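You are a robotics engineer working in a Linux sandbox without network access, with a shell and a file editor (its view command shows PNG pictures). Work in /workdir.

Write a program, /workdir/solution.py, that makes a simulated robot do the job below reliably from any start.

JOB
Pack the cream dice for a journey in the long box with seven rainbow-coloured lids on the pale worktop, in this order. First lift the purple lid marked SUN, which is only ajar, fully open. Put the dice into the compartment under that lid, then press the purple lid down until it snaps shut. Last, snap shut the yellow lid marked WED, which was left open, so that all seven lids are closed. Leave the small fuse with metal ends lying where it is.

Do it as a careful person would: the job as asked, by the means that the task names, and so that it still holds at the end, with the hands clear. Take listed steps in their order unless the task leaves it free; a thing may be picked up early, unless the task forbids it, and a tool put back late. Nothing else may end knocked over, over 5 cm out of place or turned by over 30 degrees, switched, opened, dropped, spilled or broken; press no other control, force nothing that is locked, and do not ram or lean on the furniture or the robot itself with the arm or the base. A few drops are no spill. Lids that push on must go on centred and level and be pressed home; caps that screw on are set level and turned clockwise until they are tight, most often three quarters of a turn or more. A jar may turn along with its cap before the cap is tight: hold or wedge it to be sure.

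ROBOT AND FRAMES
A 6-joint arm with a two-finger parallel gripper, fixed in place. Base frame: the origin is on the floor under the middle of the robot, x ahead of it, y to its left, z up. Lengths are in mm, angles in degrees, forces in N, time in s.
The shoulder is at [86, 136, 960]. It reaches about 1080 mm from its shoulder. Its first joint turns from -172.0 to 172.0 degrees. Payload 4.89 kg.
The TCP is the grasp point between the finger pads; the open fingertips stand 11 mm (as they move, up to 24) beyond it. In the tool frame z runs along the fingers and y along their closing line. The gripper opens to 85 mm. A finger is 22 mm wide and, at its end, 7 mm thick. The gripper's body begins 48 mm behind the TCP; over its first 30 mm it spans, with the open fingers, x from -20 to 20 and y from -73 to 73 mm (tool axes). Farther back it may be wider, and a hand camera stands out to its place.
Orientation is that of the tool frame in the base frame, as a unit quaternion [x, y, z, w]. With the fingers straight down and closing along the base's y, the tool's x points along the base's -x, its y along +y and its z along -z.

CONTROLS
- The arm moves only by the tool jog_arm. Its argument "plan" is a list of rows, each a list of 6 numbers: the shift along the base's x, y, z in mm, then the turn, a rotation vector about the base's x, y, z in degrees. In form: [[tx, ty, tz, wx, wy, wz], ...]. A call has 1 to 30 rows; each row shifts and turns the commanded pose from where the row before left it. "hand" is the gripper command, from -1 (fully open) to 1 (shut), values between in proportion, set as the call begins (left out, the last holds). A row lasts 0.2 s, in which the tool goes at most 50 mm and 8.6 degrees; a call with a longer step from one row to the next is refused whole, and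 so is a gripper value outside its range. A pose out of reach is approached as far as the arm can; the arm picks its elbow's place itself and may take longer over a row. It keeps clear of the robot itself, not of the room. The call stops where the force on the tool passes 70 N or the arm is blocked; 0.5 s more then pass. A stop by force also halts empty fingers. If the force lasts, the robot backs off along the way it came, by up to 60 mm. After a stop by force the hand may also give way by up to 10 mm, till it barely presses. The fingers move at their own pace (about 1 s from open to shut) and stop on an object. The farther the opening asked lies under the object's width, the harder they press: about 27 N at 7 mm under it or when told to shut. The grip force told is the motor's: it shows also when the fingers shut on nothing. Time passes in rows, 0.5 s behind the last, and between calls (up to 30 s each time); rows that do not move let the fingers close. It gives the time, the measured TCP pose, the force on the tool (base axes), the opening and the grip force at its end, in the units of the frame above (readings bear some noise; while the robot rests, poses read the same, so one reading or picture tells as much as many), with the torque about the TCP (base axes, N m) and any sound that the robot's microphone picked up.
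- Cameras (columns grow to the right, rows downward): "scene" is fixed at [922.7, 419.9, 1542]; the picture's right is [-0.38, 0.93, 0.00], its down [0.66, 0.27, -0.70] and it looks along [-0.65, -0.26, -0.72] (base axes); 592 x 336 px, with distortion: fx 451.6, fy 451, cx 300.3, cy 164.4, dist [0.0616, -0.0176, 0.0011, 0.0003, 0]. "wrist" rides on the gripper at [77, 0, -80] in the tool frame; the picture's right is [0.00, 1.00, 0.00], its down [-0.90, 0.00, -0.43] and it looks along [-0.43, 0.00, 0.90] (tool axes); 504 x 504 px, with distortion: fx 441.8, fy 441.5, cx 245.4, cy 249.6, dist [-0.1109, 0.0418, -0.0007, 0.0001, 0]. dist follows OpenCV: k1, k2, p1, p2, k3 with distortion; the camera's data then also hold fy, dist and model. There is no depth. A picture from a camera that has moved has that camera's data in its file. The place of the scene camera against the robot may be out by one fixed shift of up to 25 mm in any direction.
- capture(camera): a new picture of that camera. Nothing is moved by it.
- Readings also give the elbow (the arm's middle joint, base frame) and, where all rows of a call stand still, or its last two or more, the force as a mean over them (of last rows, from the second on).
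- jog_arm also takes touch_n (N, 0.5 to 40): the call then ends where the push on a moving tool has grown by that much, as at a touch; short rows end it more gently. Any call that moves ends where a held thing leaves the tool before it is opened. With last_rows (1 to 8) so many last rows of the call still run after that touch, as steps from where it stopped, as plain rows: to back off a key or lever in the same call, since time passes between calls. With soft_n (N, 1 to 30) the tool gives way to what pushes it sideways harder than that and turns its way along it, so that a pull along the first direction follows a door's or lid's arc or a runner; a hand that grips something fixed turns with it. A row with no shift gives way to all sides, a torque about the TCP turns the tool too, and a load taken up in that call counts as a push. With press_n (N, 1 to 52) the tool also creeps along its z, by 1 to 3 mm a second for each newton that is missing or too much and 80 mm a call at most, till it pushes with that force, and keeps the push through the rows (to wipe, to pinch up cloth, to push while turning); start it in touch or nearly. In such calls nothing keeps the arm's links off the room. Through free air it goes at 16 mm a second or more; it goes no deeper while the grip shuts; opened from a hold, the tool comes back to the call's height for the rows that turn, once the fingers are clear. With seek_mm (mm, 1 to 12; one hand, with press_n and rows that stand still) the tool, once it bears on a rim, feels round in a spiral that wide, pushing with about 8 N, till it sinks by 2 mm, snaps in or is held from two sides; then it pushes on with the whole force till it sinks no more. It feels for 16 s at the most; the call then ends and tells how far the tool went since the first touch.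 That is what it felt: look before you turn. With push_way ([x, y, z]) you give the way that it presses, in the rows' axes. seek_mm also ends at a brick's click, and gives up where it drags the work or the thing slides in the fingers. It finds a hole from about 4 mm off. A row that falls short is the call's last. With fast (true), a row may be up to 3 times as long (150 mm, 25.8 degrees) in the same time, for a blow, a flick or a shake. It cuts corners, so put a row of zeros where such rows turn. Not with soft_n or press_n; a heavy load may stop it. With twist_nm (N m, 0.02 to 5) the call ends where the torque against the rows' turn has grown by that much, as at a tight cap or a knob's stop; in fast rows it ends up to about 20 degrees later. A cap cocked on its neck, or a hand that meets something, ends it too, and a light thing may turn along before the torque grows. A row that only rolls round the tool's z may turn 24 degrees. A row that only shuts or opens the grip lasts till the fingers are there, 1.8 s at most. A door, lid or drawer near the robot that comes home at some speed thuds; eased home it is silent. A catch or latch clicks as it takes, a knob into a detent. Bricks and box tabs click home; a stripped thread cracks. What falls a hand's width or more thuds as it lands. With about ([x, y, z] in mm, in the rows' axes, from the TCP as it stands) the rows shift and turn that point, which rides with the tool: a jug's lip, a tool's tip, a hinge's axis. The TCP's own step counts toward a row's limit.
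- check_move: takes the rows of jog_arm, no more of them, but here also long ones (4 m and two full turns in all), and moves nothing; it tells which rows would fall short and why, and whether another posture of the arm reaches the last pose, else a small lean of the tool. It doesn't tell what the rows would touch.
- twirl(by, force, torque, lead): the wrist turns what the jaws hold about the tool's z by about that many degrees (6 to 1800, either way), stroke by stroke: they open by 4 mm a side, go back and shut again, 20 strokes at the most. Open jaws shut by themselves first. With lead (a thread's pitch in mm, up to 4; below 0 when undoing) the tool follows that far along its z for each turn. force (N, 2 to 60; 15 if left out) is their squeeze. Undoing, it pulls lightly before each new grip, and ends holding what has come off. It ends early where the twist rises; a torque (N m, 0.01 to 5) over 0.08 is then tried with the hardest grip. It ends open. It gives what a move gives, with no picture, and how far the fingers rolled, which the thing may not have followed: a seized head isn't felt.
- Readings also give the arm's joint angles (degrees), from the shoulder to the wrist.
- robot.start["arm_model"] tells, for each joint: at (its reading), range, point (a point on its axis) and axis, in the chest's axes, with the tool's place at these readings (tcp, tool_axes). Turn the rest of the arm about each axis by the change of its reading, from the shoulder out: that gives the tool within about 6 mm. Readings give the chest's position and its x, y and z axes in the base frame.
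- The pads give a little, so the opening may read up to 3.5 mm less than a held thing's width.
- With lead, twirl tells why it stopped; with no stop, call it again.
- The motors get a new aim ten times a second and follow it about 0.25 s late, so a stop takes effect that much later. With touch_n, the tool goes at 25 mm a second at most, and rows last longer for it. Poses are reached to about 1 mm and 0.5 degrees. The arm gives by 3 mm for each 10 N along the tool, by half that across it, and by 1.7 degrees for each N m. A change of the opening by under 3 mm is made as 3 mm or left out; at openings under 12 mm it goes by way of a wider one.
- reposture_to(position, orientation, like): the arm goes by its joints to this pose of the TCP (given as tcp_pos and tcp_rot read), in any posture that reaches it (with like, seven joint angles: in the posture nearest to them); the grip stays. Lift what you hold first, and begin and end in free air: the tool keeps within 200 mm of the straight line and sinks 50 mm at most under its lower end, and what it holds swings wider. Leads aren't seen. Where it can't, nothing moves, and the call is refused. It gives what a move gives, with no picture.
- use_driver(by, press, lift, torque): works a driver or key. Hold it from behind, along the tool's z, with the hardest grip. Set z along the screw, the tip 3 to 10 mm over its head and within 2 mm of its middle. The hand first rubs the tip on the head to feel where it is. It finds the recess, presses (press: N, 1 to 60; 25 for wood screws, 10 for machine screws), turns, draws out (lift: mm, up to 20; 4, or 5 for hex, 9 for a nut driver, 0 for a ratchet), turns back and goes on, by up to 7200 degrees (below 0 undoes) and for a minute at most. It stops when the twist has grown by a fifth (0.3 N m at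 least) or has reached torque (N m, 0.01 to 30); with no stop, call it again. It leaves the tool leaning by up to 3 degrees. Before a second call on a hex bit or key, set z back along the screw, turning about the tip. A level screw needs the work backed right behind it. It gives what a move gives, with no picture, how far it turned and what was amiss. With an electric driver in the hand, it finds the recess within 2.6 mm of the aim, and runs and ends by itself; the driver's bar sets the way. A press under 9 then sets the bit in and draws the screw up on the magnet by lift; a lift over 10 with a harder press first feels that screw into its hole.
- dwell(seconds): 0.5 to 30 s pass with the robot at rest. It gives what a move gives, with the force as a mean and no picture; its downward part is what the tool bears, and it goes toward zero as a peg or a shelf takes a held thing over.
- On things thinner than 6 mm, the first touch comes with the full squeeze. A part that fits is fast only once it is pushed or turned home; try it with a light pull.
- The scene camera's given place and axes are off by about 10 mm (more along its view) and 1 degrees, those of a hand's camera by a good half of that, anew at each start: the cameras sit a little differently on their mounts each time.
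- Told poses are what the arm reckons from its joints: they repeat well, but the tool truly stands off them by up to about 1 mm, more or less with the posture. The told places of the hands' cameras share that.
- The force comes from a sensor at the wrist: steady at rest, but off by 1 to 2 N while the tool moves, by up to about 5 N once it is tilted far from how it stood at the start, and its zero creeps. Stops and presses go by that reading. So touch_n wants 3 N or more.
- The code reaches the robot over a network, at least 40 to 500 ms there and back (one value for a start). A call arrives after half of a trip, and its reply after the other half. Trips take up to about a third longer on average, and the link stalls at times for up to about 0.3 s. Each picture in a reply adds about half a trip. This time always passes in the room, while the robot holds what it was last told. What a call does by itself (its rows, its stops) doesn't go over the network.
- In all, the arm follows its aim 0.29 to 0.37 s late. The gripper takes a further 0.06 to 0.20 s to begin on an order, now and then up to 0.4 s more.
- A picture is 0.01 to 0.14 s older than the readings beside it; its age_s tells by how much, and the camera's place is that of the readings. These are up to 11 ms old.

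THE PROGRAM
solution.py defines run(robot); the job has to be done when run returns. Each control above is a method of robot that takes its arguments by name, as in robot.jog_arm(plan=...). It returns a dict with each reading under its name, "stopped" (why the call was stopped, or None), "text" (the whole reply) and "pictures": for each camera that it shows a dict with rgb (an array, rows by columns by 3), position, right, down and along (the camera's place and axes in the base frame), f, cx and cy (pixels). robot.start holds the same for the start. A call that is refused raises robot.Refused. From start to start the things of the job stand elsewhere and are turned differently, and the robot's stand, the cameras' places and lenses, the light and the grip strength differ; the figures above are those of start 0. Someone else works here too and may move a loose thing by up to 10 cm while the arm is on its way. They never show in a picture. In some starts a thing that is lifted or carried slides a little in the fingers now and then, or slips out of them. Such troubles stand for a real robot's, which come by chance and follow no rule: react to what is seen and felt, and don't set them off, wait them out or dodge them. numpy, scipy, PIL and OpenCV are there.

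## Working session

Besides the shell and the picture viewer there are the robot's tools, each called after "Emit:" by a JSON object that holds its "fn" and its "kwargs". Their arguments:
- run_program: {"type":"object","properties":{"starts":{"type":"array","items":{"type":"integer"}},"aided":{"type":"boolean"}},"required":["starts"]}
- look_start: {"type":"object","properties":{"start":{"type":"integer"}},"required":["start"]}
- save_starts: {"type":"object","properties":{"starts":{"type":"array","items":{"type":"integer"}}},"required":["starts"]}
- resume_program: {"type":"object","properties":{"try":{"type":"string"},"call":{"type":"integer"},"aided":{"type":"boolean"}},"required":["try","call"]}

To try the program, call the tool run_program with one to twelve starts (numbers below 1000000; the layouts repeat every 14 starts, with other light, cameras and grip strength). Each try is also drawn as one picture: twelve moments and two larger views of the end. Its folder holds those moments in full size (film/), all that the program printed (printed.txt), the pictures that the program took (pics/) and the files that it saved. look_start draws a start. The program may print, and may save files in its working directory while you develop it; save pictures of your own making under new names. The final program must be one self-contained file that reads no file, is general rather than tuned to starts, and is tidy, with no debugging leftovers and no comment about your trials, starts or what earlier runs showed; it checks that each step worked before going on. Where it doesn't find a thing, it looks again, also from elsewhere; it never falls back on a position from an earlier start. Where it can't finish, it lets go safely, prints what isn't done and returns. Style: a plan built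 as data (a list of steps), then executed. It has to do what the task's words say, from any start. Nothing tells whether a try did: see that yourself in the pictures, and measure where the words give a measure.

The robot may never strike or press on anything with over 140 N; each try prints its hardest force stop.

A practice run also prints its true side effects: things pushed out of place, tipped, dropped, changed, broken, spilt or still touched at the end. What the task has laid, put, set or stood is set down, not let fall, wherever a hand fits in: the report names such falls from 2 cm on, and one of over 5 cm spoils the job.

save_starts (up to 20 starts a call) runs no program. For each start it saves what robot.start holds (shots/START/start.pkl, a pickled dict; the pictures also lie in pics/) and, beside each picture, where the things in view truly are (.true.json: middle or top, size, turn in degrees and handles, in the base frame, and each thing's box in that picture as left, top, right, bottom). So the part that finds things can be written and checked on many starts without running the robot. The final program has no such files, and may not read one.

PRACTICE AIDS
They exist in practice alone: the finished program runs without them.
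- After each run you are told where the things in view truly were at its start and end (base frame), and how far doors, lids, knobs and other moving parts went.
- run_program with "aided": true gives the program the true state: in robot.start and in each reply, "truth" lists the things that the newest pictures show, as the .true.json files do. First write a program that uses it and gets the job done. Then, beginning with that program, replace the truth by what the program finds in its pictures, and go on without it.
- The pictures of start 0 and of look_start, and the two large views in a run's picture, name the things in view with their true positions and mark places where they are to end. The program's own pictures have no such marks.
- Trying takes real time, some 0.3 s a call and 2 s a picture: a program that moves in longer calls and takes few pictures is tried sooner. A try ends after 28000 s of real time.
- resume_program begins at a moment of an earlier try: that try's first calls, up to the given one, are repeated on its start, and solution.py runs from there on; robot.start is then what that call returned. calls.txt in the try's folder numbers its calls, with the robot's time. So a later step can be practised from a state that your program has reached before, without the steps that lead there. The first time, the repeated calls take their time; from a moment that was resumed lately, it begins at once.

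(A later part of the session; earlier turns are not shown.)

View /workdir/m.png

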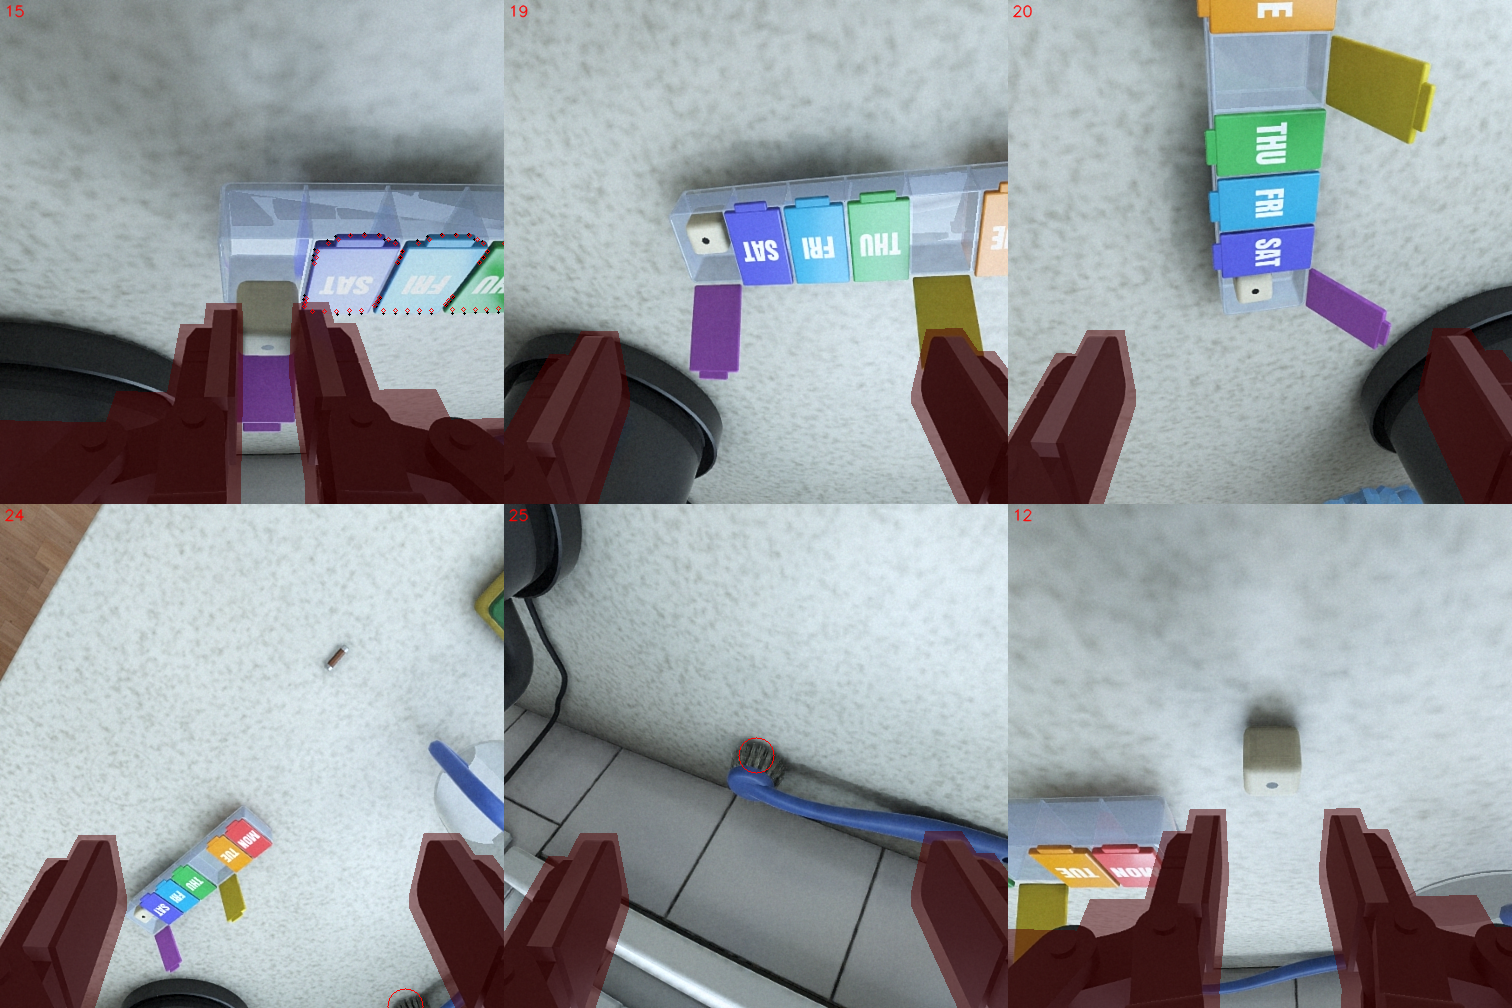

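```bash
cd /workdir && ls dev runs && wc -l dev/p*.py && cat dev/p1_base.py dev/p2_vision.py
```

```text
dev:
aided1.py
build.py
common.py
layouts.pkl
mont.py
motion.py
p1_base.py
p2_vision.py
p3_dice.py
p4_arm.py
p5_job.py
t1.py
t2.py
t3.py
t4.py
t5.py
t6.py
t_cal.py
t_cal2.py
t_dice.py
t_dice2.py
t_dice3.py
t_find.py
tr.sh
trace.py
v0.py

runs:
002_start4
003_start6
004_start6
005_start6
008_start0
008_start1
008_start2
009_start0
009_start11
009_start8
  171 dev/p1_base.py
  257 dev/p2_vision.py
   82 dev/p3_dice.py
  119 dev/p4_arm.py
  469 dev/p5_job.py
 1098 total
"""Pack the dice into the SUN compartment of the pill box and snap the open lids shut.

The scene camera gives a first idea of where things are. The wrist camera, calibrated
against the box's lids, measures the box, the lids and the dice before and after each step.
Lengths are in mm and angles in degrees.
"""
from collections import namedtuple
from functools import lru_cache
from itertools import product

import cv2
import numpy as np
from scipy.ndimage import map_coordinates, maximum_filter
from scipy.optimize import least_squares
from scipy.spatial.transform import Rotation

# The box's frame stands on the worktop under the middle of the SUN compartment:
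# u runs from MON to SUN, v from the lids' tabs to their hinges, z up.
Lid = namedtuple("Lid", "name u hue")
LIDS = MON, TUE, WED, THU, FRI, SAT, SUN = tuple(
    Lid(name, 26.0 * (i - 6), hue) for i, (name, hue) in enumerate(
        [("MON", -4), ("TUE", 36), ("WED", 54), ("THU", 138), ("FRI", 198), ("SAT", 238), ("SUN", 283)]))
SHUT_LIDS = (MON, TUE, THU, FRI, SAT)
BOX_MIDDLE = -78.0
RIM, FLOOR = 22.0, 4.0
HINGE_V, HINGE_Z = 21.0, 23.0
LID_HALF_WIDTH, LID_LENGTH, LID_THICKNESS = 12.1, 42.2, 2.7
TAB_HALF_WIDTH, TAB_END = 7.0, 45.8
LID_TOP = HINGE_Z + LID_THICKNESS
FULLY_OPEN = 125.0
DICE, DICE_ROUNDING = 18.0, 2.5

# The hand, in the tool's frame.
STROKE = 85.0
TIP = 23.7
PAD_HALF_WIDTH, PAD_THICKNESS = 11.0, 6.6
BLOCK_MARGINS = np.array([14, 14, 3, 3, 3, 3, 10, 10, 10, 10])    # the room wanted round each of hand_blocks

# How the hand goes about it.
PUSH_RADIUS = 37.5      # how far from its hinge a lid is pushed
GRIP_DEPTH = 7.5        # how far down the dice's sides the pads reach
PICK_OPENING = 32.0
CLEAR_HEIGHT = 105.0    # the TCP's height over the worktop at which the fingers clear the open lids
NEAR, FAR = 195.0, 400.0    # the camera's distance for measuring and for searching

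X, Y, Z = np.eye(3)
Pose = namedtuple("Pose", "position axes")


class Trouble(Exception):
    """A step didn't go as it should."""


# ---------------------------------------------------------------- geometry

def unit(vectors):
    return vectors / np.maximum(np.linalg.norm(vectors, axis=-1, keepdims=True), 1e-9)


def turn(rotation_vectors):
    return Rotation.from_rotvec(np.radians(rotation_vectors)).as_matrix()


def turn_between(axes, other):
    return np.degrees(Rotation.from_matrix(other @ axes.T).as_rotvec())


def wrap(angle, period=360.0):
    return (angle + period / 2) % period - period / 2


def bearing(vector):
    return np.degrees(np.arctan2(vector[1], vector[0]))


def grid(*axes):
    return np.array(list(product(*axes)), float)


def climb(score, start, steps, rounds):
    """Pattern search for the best parameters; score takes one row of them per guess."""
    best, steps = np.array(start, float), np.array(steps, float)
    moves = grid(*[(0, -1, 1)] * len(best))
    for _ in range(rounds):
        values = score(best + moves * steps)
        i = int(np.argmax(values))
        best, value = best + moves[i] * steps, values[i]
        steps = steps * (0.5 if i == 0 else 0.9)
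    return best, float(value)


class Box:
    """Where the pill box stands."""

    def __init__(self, x, y, z, yaw):
        self.origin, self.yaw = np.array([x, y, z], float), float(yaw)
        self.axes = turn(Z * yaw)
        self.u, self.v = self.axes[:, 0], self.axes[:, 1]

    @property
    def parameters(self):
        return np.append(self.origin, self.yaw)

    def to_base(self, points):
        return self.origin + np.asarray(points, float) @ self.axes.T

    def to_box(self, points):
        return (points - self.origin) @ self.axes

    def gap_to(self, other, u):
        """How far the two boxes lie apart around u."""
        points = [(u - 20, 0, 0), (u + 20, 0, 0)]
        return np.linalg.norm(self.to_base(points) - other.to_base(points), axis=1).max()


def lid_points(lid, angle, points):
    """Box-frame places of points given as (across the lid, out from its hinge, off its underside)."""
    across, out, off = np.moveaxis(np.asarray(points, float), -1, 0)
    cos, sin = np.cos(np.radians(angle)), np.sin(np.radians(angle))
    return np.stack(np.broadcast_arrays(
        lid.u + across, HINGE_V - out * cos + off * sin, HINGE_Z + out * sin + off * cos), -1)


def hand_blocks(opening):
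    """Blocks (low corner, high corner) that enclose the fingers, their links, the body and the camera."""
    tip, inner = TIP - 12.7 * (opening / STROKE) ** 3, opening / 2
    blocks = [((-62, -42, -200), (42, 42, -85)), ((40, -25, -120), (108, 25, -68))]
    for half_width, thickness, back, front in ((PAD_HALF_WIDTH, PAD_THICKNESS, 38, 0), (8, 13.5, 42, 6),
                                               (16, 22, 54, 40), (20, 62 - 0.75 * inner, 105, 52)):
        blocks.append(((-half_width, inner, tip - back), (half_width, inner + thickness, tip - front)))
        blocks.append(((-half_width, -inner - thickness, tip - back), (half_width, -inner, tip - front)))
    return np.array(blocks, float)


def corners(block):
    return grid(*block.T)



def hand_axes(heading, tilt=0.0, pitch=0.0):
    """Fingers down and the camera toward heading; then tilted about the tool's x and pitched about its y."""
    return turn(Z * heading) @ np.diag([1.0, -1.0, -1.0]) @ turn(X * tilt) @ turn(Y * pitch)


def shifted(pose, shift):
    return Pose(pose.position + shift, pose.axes)


def pad_corners(opening, heights=(TIP,)):
    outer = opening / 2 + PAD_THICKNESS
    return grid((-PAD_HALF_WIDTH, PAD_HALF_WIDTH), (-outer, outer), heights)


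def lid_contact(box, lid, angle, axes, side):
    """The pose in which the shut fingers, held in these axes, touch a lid's top (side 1) or underside (-1)."""
    hinge, *ends = box.to_base(lid_points(lid, angle, [(0, 0, 0), Y, Z]))
    out, off = ends - hinge
    tips, sides = (pad_corners(0, heights) @ axes.T for heights in ([TIP], TIP - np.arange(0, 36, 0.5)))
    reach = PUSH_RADIUS - tips[np.argmin(tips @ (side * off - 0.05 * out))] @ out
    nearest = np.min(sides[sides @ out + reach <= TAB_END] @ (side * off))
    height = LID_THICKNESS - nearest if side > 0 else nearest
    return Pose(hinge + reach * out + height * off - (TIP - 3) * (axes[:, 2] @ box.u) * box.u, axes)


def dice_in_grip(pitch):
    """The dice's pose in the tool's frame when the pads, pitched like this, hold it by its top part."""
    axes = hand_axes(0, 0, pitch)
    low_side = np.copysign(1, -axes[2, 0])
    low_corner = np.array([low_side * PAD_HALF_WIDTH, 0, TIP])
    on_dice = np.array([low_side * (PAD_HALF_WIDTH - abs(pitch) / 6), 0, DICE / 2 - GRIP_DEPTH - abs(pitch) / 20])
    return Pose(low_corner - on_dice @ axes, axes.T)

# ---------------------------------------------------------------- pictures

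class View:
    """One picture with its camera. Colours are scaled so that the worktop is grey and reads about 1."""

    def __init__(self, picture, tool=None, opening=STROKE, mount=np.zeros(6), cast=None):
        rgb = picture["rgb"].astype(np.float32)
        self.cast = self._colour_cast(rgb) if cast is None else cast
        overexposed = (rgb.max(2, keepdims=True) > 251) & (rgb.min(2, keepdims=True) > 232)
        rgb = np.where(overexposed, rgb.max(2, keepdims=True), rgb / self.cast)
        red, green, blue = np.moveaxis(rgb / max(np.percentile(rgb[::3, ::3, 1], 70), 1), 2, 0)
        brightest = np.maximum(np.maximum(red, green), blue) + 0.1
        self.chroma = ((red - (green + blue) / 2) + 0.866j * (green - blue)) / brightest
        self.light = (red + green + blue) / 3
        self.yellow = ((red + green) / 2 - blue) / brightest
        off_cream = np.abs(self.chroma - np.clip(self.yellow, 0.02, 0.24) * np.exp(0.85j))
        self.cream = np.exp(-(off_cream / 0.075) ** 4) * np.clip(self.light / 0.1 - 1, 0, 1)
        self.focal = np.array([picture["f"], picture.get("fy", picture["f"])])
        self.centre = np.array([picture["cx"], picture["cy"]])
        self.distortion = np.array(picture.get("dist", np.zeros(5)), float)
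        told_axes = np.column_stack([picture[name] for name in ("right", "down", "along")])
        self.told = Pose(np.array(picture["position"], float), Rotation.from_matrix(told_axes).as_matrix())
        self.remount(mount)
        self.unhidden = np.ones(self.light.shape, np.uint8)
        if tool is not None:
            fingers = self.mask(tool.position + corners(b) @ tool.axes.T for b in hand_blocks(opening)[2:])
            self.unhidden = cv2.erode(1 - fingers, np.ones((13, 13) if mount.any() else (45, 45), np.uint8))

    @staticmethod
    def _colour_cast(rgb):
        pixels = rgb.reshape(-1, 3)[::5]
        high, low = pixels.max(1), pixels.min(1)
        pale = pixels[(high < 252) & (high - low < 0.35 * high)]
        if len(pale) < 100:
            return np.ones(3)
        pale = pale[pale.sum(1) >= np.percentile(pale.sum(1), 55)]
        return np.median(pale / pale.mean(1, keepdims=True), 0)

    def remount(self, mount):
        """Correct the camera's told place by a shift and a turn in its own axes."""
        self.position = self.told.position + self.told.axes @ mount[:3]
        self.axes = self.told.axes @ turn(mount[3:])

    def project(self, points):
        local = (points - self.position) @ self.axes
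        depth = np.maximum(local[..., 2], 1.0)
        x, y = np.clip(local[..., 0] / depth, -1.5, 1.5), np.clip(local[..., 1] / depth, -1.5, 1.5)
        k1, k2, p1, p2, k3 = self.distortion
        r2 = np.minimum(x * x + y * y, 1.2)
        radial = 1 + r2 * (k1 + r2 * (k2 + r2 * k3))
        return self.centre + self.focal * np.stack([
            x * radial + 2 * p1 * x * y + p2 * (r2 + 2 * x * x),
            y * radial + 2 * p2 * x * y + p1 * (r2 + 2 * y * y)], -1)

    def at_height(self, pixels, z):
        """The points at height z that these pixels show."""
        flat = (np.array(pixels, float).reshape(-1, 1, 2) - self.centre) / self.focal
        flat = cv2.undistortPoints(flat, np.eye(3), self.distortion).reshape(-1, 2)
        rays = np.column_stack([flat, np.ones(len(flat))]) @ self.axes.T
        return self.position + rays * ((z - self.position[2]) / np.minimum(rays[:, 2], -0.05))[:, None]

    def mask(self, bodies):
        """1 at the pixels that convex bodies cover, each given by its corners."""
        mask = np.zeros(self.light.shape, np.uint8)
        for body in bodies:
            cv2.fillConvexPoly(mask, cv2.convexHull(np.round(16 * self.project(body)).astype(np.int32)), 1, shift=4)
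        return mask

    def holds(self, pixels):
        return np.all((pixels >= 0) & (pixels <= np.array(self.light.shape[::-1]) - 1), -1)

    def shows(self, pixels):
        return sample(self.unhidden, pixels, order=0, mode="constant") > 0

    def tint(self, lid, faintest=0.04, tolerance=19):
        """How much each pixel has the colour of this lid, from 0 to 1."""
        off_hue = wrap(np.angle(self.chroma, deg=True) - lid.hue)
        return np.clip((np.abs(self.chroma) / faintest - 1) / 1.7, 0, 1) * np.exp(-(off_hue / tolerance) ** 4)


def sample(image, pixels, order=1, mode="nearest"):
    return map_coordinates(image, [pixels[..., 1], pixels[..., 0]], order=order, mode=mode)


def blur(image, sigma):
    return cv2.GaussianBlur(image.astype(np.float32), (0, 0), float(sigma))


def peaks(image, spacing, count):
    rows, columns = np.nonzero((image == maximum_filter(image, int(spacing))) & (image > 0))
    order = np.argsort(-image[rows, columns])[:count]
    return np.column_stack([columns[order], rows[order]])


# ---------------------------------------------------------------- seeing the box

def find_box(view, heights):
    """Search a picture for the row of coloured lids on a worktop at one of these heights."""
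    tints = {lid: blur(view.tint(lid, 0.02, 24), 1.0) for lid in SHUT_LIDS}
    spots = np.vstack([grid((-8, 8), (-16, -11, 11, 16), [LID_TOP]), grid((-6, 6), (-38, 34), [LID_TOP])])
    weights = np.r_[np.full(8, 1 / 8), np.full(4, -1 / 4)]

    def score(guesses):
        axes, fits = turn(guesses[:, 3:] * Z), []
        for lid in SHUT_LIDS:
            pixels = view.project(guesses[:, None, :3] + (spots + X * lid.u) @ axes.transpose(0, 2, 1))
            fits.append(sample(tints[lid], pixels, mode="constant") @ weights)
        return np.mean(fits, 0)

    def placed(anchor, pixel, rows):
        """Guesses from rows of (pixel shift, worktop height, yaw) of one lid's middle."""
        middle = view.at_height(pixel + rows[:, :2], rows[:, 2] + LID_TOP)
        return np.column_stack([middle - turn(rows[:, 3:] * Z) @ (anchor.u, 0, LID_TOP), rows[:, 3]])

    size = view.focal[0] * 26 / max(0.8 * (view.position[2] - np.mean(heights)) / -view.axes[2, 2], 100)
    rows = grid([0], [0], heights, np.arange(0, 360, 5))
    found = []
    for anchor in (TUE, THU, FRI):
        blobs = blur(tints[anchor], 0.45 * size) - blur(tints[anchor], 1.3 * size)
        for pixel in peaks(blobs - 0.02, size, 4):
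            values = score(placed(anchor, pixel, rows))
            found.append((values.max(), anchor, pixel, rows[np.argmax(values)]))
    best, best_value = None, 0.0
    for _, anchor, pixel, row in sorted(found, key=lambda f: -f[0])[:4]:
        steps = (size / 5, size / 5, np.ptp(heights) / 12, 3)
        row, value = climb(lambda r: score(placed(anchor, pixel, r)), row, steps, 10)
        if value > best_value:
            best, best_value = Box(*placed(anchor, pixel, row[None])[0]), value
    return best, best_value


@lru_cache
def lid_edges(lids):
    """Points on the borders of these lids when shut: place, outward normal, colour within and beyond."""
    edges = []
    for lid in lids:
        borders = [(u, HINGE_V, Y, None) for u in np.linspace(-9, 9, 5)]
        borders += [(u, HINGE_V - LID_LENGTH, -Y, None) for u in (-9.7, 9.7)]
        borders += [(u, HINGE_V - TAB_END, -Y, None) for u in (-4, 0, 4)]
        for side in (-1, 1):
            borders.append((side * TAB_HALF_WIDTH, HINGE_V - TAB_END + 1.8, side * X, None))
            neighbour = next((other for other in lids if other.u == lid.u + 26 * side), None)
            if neighbour is None or side > 0:
                borders += [(side * (13 if neighbour else LID_HALF_WIDTH), v, side * X, neighbour)
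                            for v in (-17, -14, -11, 11, 14, 17)]
        for u, v, normal, neighbour in borders:
            beyond = np.exp(1j * np.radians(neighbour.hue)) if neighbour else 0
            edges.append(((lid.u + u, v, LID_TOP - LID_THICKNESS / 2), normal,
                          np.exp(1j * np.radians(lid.hue)), beyond))
    return [np.array(column) for column in zip(*edges)]


def match_edges(view, box, reach, lids=SHUT_LIDS):
    """Find the lids' borders within reach (mm) of where box puts them: model points, pixels, pixel normals."""
    points, normals, within, beyond = lid_edges(lids)
    facing = np.sum((box.to_box(view.position) - points) * normals, 1) > 0
    points = points + np.outer(np.where(facing, -0.7, 0.7) * (beyond == 0), Z)
    pixels = view.project(box.to_base(points))
    tangents = unit(view.project(box.to_base(points + np.cross(normals, Z))) - pixels)
    across = np.column_stack([-tangents[:, 1], tangents[:, 0]])
    scale = np.sum((view.project(box.to_base(points + normals)) - pixels) * across, 1)
    across *= np.sign(scale)[:, None]
    offsets = np.outer(np.abs(scale) * reach + 2.0, np.linspace(-1, 1, 33))
    lines = pixels[:, None] + offsets[..., None] * across[:, None]
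    colours = sum(sample(view.chroma, lines + shift * tangents[:, None]) for shift in (-1, 0, 1)) / 3
    contrast = (within - beyond) / np.abs(within - beyond)
    drops = np.maximum(-np.diff((colours * np.conj(contrast)[:, None]).real, axis=1), 0)
    steepest = np.maximum(drops - 0.3 * drops.max(1, keepdims=True), 0) + 1e-12
    middles = (offsets[:, 1:] + offsets[:, :-1]) / 2
    shift = np.sum(steepest * middles, 1) / steepest.sum(1)
    inside = colours[:, :8].mean(1) * np.conj(within)
    good = (view.shows(lines).all(1) & (drops.sum(1) > 0.06)
            & (inside.real > 0.05) & (np.abs(np.angle(inside, deg=True)) < 22))
    return points[good], (pixels + shift[:, None] * across)[good], across[good]


def edge_misfit(view, box, match):
    points, pixels, across = match
    return np.sum((view.project(box.to_base(points)) - pixels) * across, 1)


def fit_box(view, box, free=(0, 1, 3)):
    """Refine the free parameters of box on one picture; None if the picture doesn't bear it out."""
    free = list(free)

    def varied(change):
        parameters = box.parameters
        parameters[free] += change
        return Box(*parameters)

    for reach in (3.0, 2.0, 1.0):
        match = match_edges(view, box, reach)
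        if len(match[0]) < 14:
            return None
        fit = least_squares(lambda c: np.r_[edge_misfit(view, varied(c), match), 0.05 * c],
                            np.zeros(len(free)), loss="soft_l1", f_scale=0.5)
        box = varied(fit.x)
    fitting = np.abs(edge_misfit(view, box, match)) < 1.5
    return box if fitting.sum() >= 14 and fitting.mean() > 0.7 else None


def calibrate(views, boxes):
    """Fit the wrist camera's mount and one box to pictures from several sides; also gives the worst misfit."""
    def misfits(parameters):
        for view in views:
            view.remount(parameters[:6])
        return [edge_misfit(view, Box(*parameters[6:]), match) for view, match in zip(views, matches)]

    def residuals(parameters):
        return np.concatenate(misfits(parameters) + [parameters[:3] / 5, parameters[3:6] / 0.7])

    parameters = np.r_[np.zeros(6), boxes[-1].parameters]
    for _ in range(3):
        matches = [match_edges(view, box, 1.0) for view, box in zip(views, boxes)]
        parameters = least_squares(residuals, parameters, loss="soft_l1", f_scale=0.5, x_scale="jac").x
        worst = max(np.median(np.abs(misfit)) if len(misfit) else np.inf for misfit in misfits(parameters))
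        boxes = [Box(*parameters[6:])] * len(views)
    return parameters[:6], boxes[0], worst


def lid_angle(views, box, lid):
    """How far a lid stands open: the angle at which its outline covers its colour best. None if unseen."""
    plate = grid((-LID_HALF_WIDTH, LID_HALF_WIDTH), (0, LID_LENGTH), (0, LID_THICKNESS))
    tab = grid((-TAB_HALF_WIDTH, TAB_HALF_WIDTH), (LID_LENGTH, TAB_END), (0, LID_THICKNESS))
    angles = np.arange(0, FULLY_OPEN + 4)
    coloured, covered = np.zeros((2, len(angles)))
    for view in views:
        tint = view.tint(lid, tolerance=16)
        for i, angle in enumerate(angles):
            mask = view.mask(box.to_base(lid_points(lid, angle, part)) for part in (plate, tab)) & view.unhidden
            coloured[i] += tint[mask > 0].sum()
            covered[i] += mask.sum()
    best = np.argmax(coloured - 0.4 * covered)
    return float(angles[best]) if coloured[best] > max(300, 0.5 * covered[best]) else None


def lid_gap(views, box, lid):
    """How far the tab of a lid that looks shut stands above a shut one's, from its borders. None if unseen."""
    def misfits(gap):
        parts = []
        for view, (points, pixels, across) in zip(views, matches):
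            raised = points + np.outer((HINGE_V - points[:, 1]) / TAB_END, gap * Z)
            parts.append(edge_misfit(view, box, (raised, pixels, across)))
        return np.concatenate(parts)

    matches = [match_edges(view, box, 2.0, (lid,)) for view in views]
    if sum(np.sum(points[:, 1] < 0) for points, _, _ in matches) < 6:
        return None
    return float(least_squares(misfits, [0.0], loss="soft_l1", f_scale=0.5).x[0])


def clutter(view, box):
    """1 where the picture shows something other than the bare worktop, the box and the fingers."""
    bounds = grid((MON.u - 22, 22), (-32, 30), (0, 32)), grid((WED.u - 18, 18), (-25, 55), (25, 72))
    things = (np.abs(view.chroma) > 0.25) | (view.light < 0.3)
    return blur(things * view.unhidden * (1 - view.mask(map(box.to_base, bounds))), 6)
```

```bash
cd /workdir && cat dev/p3_dice.py dev/p4_arm.py
```

```text
# ---------------------------------------------------------------- seeing the dice

def dice_edges():
    """Points along the axes of the dice's twelve rounded edges, with the two faces that meet there."""
    core = DICE / 2 - DICE_ROUNDING
    edges = [(core * (i * first + j * second + k * along), i * first, j * second)
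             for along, first, second in ((X, Y, Z), (Y, Z, X), (Z, X, Y))
             for i, j, k in product((-1, 1), (-1, 1), (-0.9, -0.3, 0.3, 0.9))]
    return [np.array(column) for column in zip(*edges)]


DICE_EDGES = dice_edges()
PIP_RING = np.vstack([(0, 0, DICE / 2), grid((-4, 4), (-4, 4), [DICE / 2])])


def dice_likeness(view, centres, axes):
    """For each guess of the dice's pose: how well the picture shows a cream thing of that outline, with its pip."""
    points, first, second = (part @ axes.transpose(0, 2, 1) for part in DICE_EDGES)
    points = points + centres[:, None]
    rays = unit(points - view.position)
    a, b = np.sum(first * rays, -1, keepdims=True), np.sum(second * rays, -1, keepdims=True)
    outward, on_outline = unit(abs(b) * first + abs(a) * second), (a * b < 0)[..., 0]
    step = max(0.7, 1.2 * np.linalg.norm(centres[0] - view.position) / view.focal[0])
    within, beyond = (view.project(points + (DICE_ROUNDING + side) * outward) for side in (-step, step))
    yellower = (sample(view.yellow, within) - sample(view.yellow, beyond)) / 0.06
    shade = np.log((sample(view.light, within) + 0.05) / (sample(view.light, beyond) + 0.05)) / 0.2
    evidence = 0.6 * np.tanh(np.maximum(yellower, -0.25 * yellower)) + 0.4 * np.tanh(np.abs(shade))
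    weights = on_outline * view.holds(beyond)
    outline = (np.sum(np.sqrt(evidence) * weights, 1) / np.maximum(weights.sum(1), 14)) ** 2
    top = view.project(centres[:, None] + PIP_RING @ axes.transpose(0, 2, 1))
    inside = (view.project(points) + within) / 2
    cream = np.sum(sample(view.cream, inside) * weights, 1) / np.maximum(weights.sum(1), 1)
    light = sample(view.light, top)
    pip = np.clip(1 - light[:, 0] / (light[:, 1:].min(1) + 0.02), 0, 0.7)
    return outline * cream ** 2 * sample(view.cream, top[:, 1:]).mean(1) * (1 + pip)


def fit_dice(views, centre, reach, free_height=False):
    """The pose of a dice lying flat within reach (mm) of centre, and its likeness."""
    def score(rows):
        return np.mean([dice_likeness(view, centre + rows[:, :3], turn(rows[:, 3:] * Z)) for view in views], 0)

    shifts = np.linspace(-reach, reach, 7)
    rows = grid(shifts, shifts, [0], np.arange(0, 90, 15))
    row, value = climb(score, rows[np.argmax(score(rows))], (reach / 5, reach / 5, 2 * free_height, 6), 9)
    return Pose(centre + row[:3], turn(row[3] * Z)), value


def fit_held_dice(view, tool, held):
    """The pose in the tool's frame of a dice between the pads, which may have slid from held; and its likeness."""
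    def poses(rows):
        return held.position + rows[:, :1] * X + rows[:, 1:2] * Z, turn(rows[:, 2:] * Y) @ held.axes

    def score(rows):
        centres, axes = poses(rows)
        likeness = dice_likeness(view, tool.position + centres @ tool.axes.T, tool.axes @ axes)
        return likeness - np.abs(rows) @ (0.004, 0.012, 0.002)

    rows = grid(np.arange(-9, 10, 1.5), np.arange(-3, 7, 1.5), (-20, -10, 0, 10, 20))
    row, value = climb(score, rows[np.argmax(score(rows))], (0.8, 0.8, 4), 7)
    return Pose(*(part[0] for part in poses(row[None]))), value


def find_dice(view, box):
    """Where the picture may show the dice, lying near the box or on top of it: (pose, likeness), the best first."""
    ground = box.origin[2]
    size = DICE * view.focal[0] * -view.axes[2, 2] / max(view.position[2] - ground, 60)
    cream = np.clip(view.yellow, 0, 0.2) * view.cream
    blobs = blur(cream, 0.3 * size) - blur(cream, 0.8 * size)
    pips = blur(view.light, 0.2 * size) - blur(view.light, 0.06 * size)
    bare = blur((np.abs(view.chroma) < 0.07) & (view.light > 0.55), 1.1 * size)
    found = []
    for cue, height in ((blobs, DICE / 2), (pips * blur(view.cream, 0.2 * size), DICE)):
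        for level, weight, count in ((0, bare ** 2, 8), (RIM + 1.5, 1, 3)):
            places = view.at_height(peaks(cue * weight * view.unhidden, 1.5 * size, 25), ground + level + height)
            u, v, _ = box.to_box(places).T
            off_box = np.maximum(np.abs(u - BOX_MIDDLE) + BOX_MIDDLE - 13, np.abs(v) - HINGE_V)
            for place in places[(off_box < 4) if level else (off_box > 2) & (off_box < 550)][:count]:
                found.append(fit_dice([view], np.append(place[:2], ground + level + DICE / 2), 6))
    return sorted(found, key=lambda f: -f[1])


# ---------------------------------------------------------------- the arm

class Arm:
    """What the arm can reach, and smooth moves from where it stands."""

    SPARE, MOST_ROLL = 12.0, 165.0

    def __init__(self, robot):
        self.robot, self.reading = robot, robot.start
        model = robot.start["arm_model"]
        base, shoulder, _, elbow, wrist, hand, _ = np.array(model["point"])
        side, inward, pointing = np.array(model["axis"])[[1, 5, 6]]
        self.base = base + robot.start["chest position"]
        self.side_offset = (hand - base) @ side
        self.wrist_length = (hand - model["tcp"]) @ inward
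        self.tool_length = (model["tcp"] - hand) @ pointing
        self.length = np.linalg.norm(np.cross([elbow - shoulder, wrist - elbow], side), axis=1).sum()

    @property
    def pose(self):
        return Pose(np.array(self.reading["tcp_pos"]), Rotation.from_quat(self.reading["tcp_rot"]).as_matrix())

    @property
    def opening(self):
        return float(np.clip(self.reading["gripper_width"], 0, STROKE))

    def _wrist(self, position, pointing):
        """The wrist's axis that points back toward the robot, and the reach that is to spare."""
        centre = position - self.tool_length * pointing - self.base
        radius = np.maximum(np.hypot(centre[..., 0], centre[..., 1]), self.side_offset)
        heading = np.arctan2(centre[..., 1], centre[..., 0]) - np.arcsin(self.side_offset / radius)
        side = np.stack([-np.sin(heading), np.cos(heading), 0 * heading], -1)
        inward = unit(np.cross(side, pointing))
        stretch = np.linalg.norm(centre + self.wrist_length * inward - self.side_offset * side, axis=-1)
        return inward, self.length - stretch

    def posture(self, pose):
        """The last joint's roll (0 with the camera toward the robot) and the reach that is to spare."""
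        inward, spare = self._wrist(pose.position, pose.axes[..., 2])
        along_x, along_y = (np.sum(inward * pose.axes[..., i], -1) for i in (0, 1))
        return np.degrees(np.arctan2(-along_y, along_x)), spare

    def posed(self, position, pointing, roll):
        inward, _ = self._wrist(position, pointing)
        x = turn(pointing * roll) @ inward
        return Pose(position, np.column_stack([x, np.cross(pointing, x), pointing]))

    def leaning(self, position, lean, roll=0.0):
        """A pose with the hand leaning toward the robot."""
        inward, _ = self._wrist(position, -Z)
        return self.posed(position, -Z * np.cos(np.radians(lean)) - inward * np.sin(np.radians(lean)), roll)

    def drawn_in(self, pose):
        """The pose, drawn toward the robot as far as it takes to reach it."""
        for _ in range(150):
            if self.posture(pose)[1] >= self.SPARE / 2:
                break
            pose = shifted(pose, 4 * self._wrist(pose.position, -Z)[0])
        return pose

    def between(self, start, end, shares):
        """Poses on the straight way from start to end; the wrist turns the way that its range allows."""
        rolls = self.posture(start)[0], self.posture(end)[0]
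        return [self.posed((1 - s) * start.position + s * end.position,
                           unit((1 - s) * start.axes[:, 2] + s * end.axes[:, 2]),
                           (1 - s) * rolls[0] + s * rolls[1]) for s in shares]

    def way_to(self, end, step):
        """Poses from here to end, at most step apart, that start and stop gently."""
        probe = self.between(self.pose, end, np.linspace(0, 1, 9))
        angle = 8 * max(np.linalg.norm(turn_between(a.axes, b.axes)) for a, b in zip(probe, probe[1:]))
        count = int(1.5 * max(np.linalg.norm(end.position - self.pose.position) / step, angle / 8)) + 1
        shares = np.arange(1, count + 1) / count
        return self.between(self.pose, end, shares ** 2 * (3 - 2 * shares))

    def follow(self, poses, opening=None, touch=None):
        """Go through the poses, a row each; tells whether the last was reached without a stop."""
        options = {} if touch is None else {"touch_n": touch}
        if opening is not None:
            options["hand"] = 1 - 2 * opening / STROKE
        rows = [np.r_[b.position - a.position, turn_between(a.axes, b.axes)].tolist()
                for a, b in zip([self.pose, *poses], poses)]
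        for first in range(0, len(rows), 30):
            try:
                self.reading = self.robot.jog_arm(plan=rows[first:first + 30], **options)
            except self.robot.Refused as refusal:
                raise Trouble(f"a move was refused ({refusal})") from refusal
            if self.reading["stopped"]:
                return False
        return np.linalg.norm(self.pose.position - poses[-1].position) < 6

    def move(self, pose, opening=None, touch=None, step=45.0):
        if not self.follow(self.way_to(pose, step), opening, touch):
            raise Trouble(f"a move ended early ({self.reading['stopped'] or 'out of reach'})")

    def feel_for(self, pose, force):
        """Go slowly toward pose till the hand meets this force; tells whether it did."""
        return not self.follow(self.way_to(pose, 3.0), touch=force)

    def settle(self, pose):
        """Take out what the last move has left of the way to pose."""
        for _ in range(3):
            if np.linalg.norm(self.pose.position - pose.position) > 0.5:
                self.move(pose)

    def grip(self, opening):
        self.follow([self.pose], opening)

    def travel(self, pose, opening=None):
        """Go to pose by way of the higher of the two heights."""
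        climb_by = pose.position[2] - self.pose.position[2]
        if abs(climb_by) > 30:
            corner = shifted(self.pose, climb_by * Z) if climb_by > 0 else shifted(pose, -climb_by * Z)
            self.move(self.drawn_in(corner), opening)
        self.move(pose, opening)
        if opening is not None and abs(self.opening - opening) > 2:
            self.grip(opening)
```

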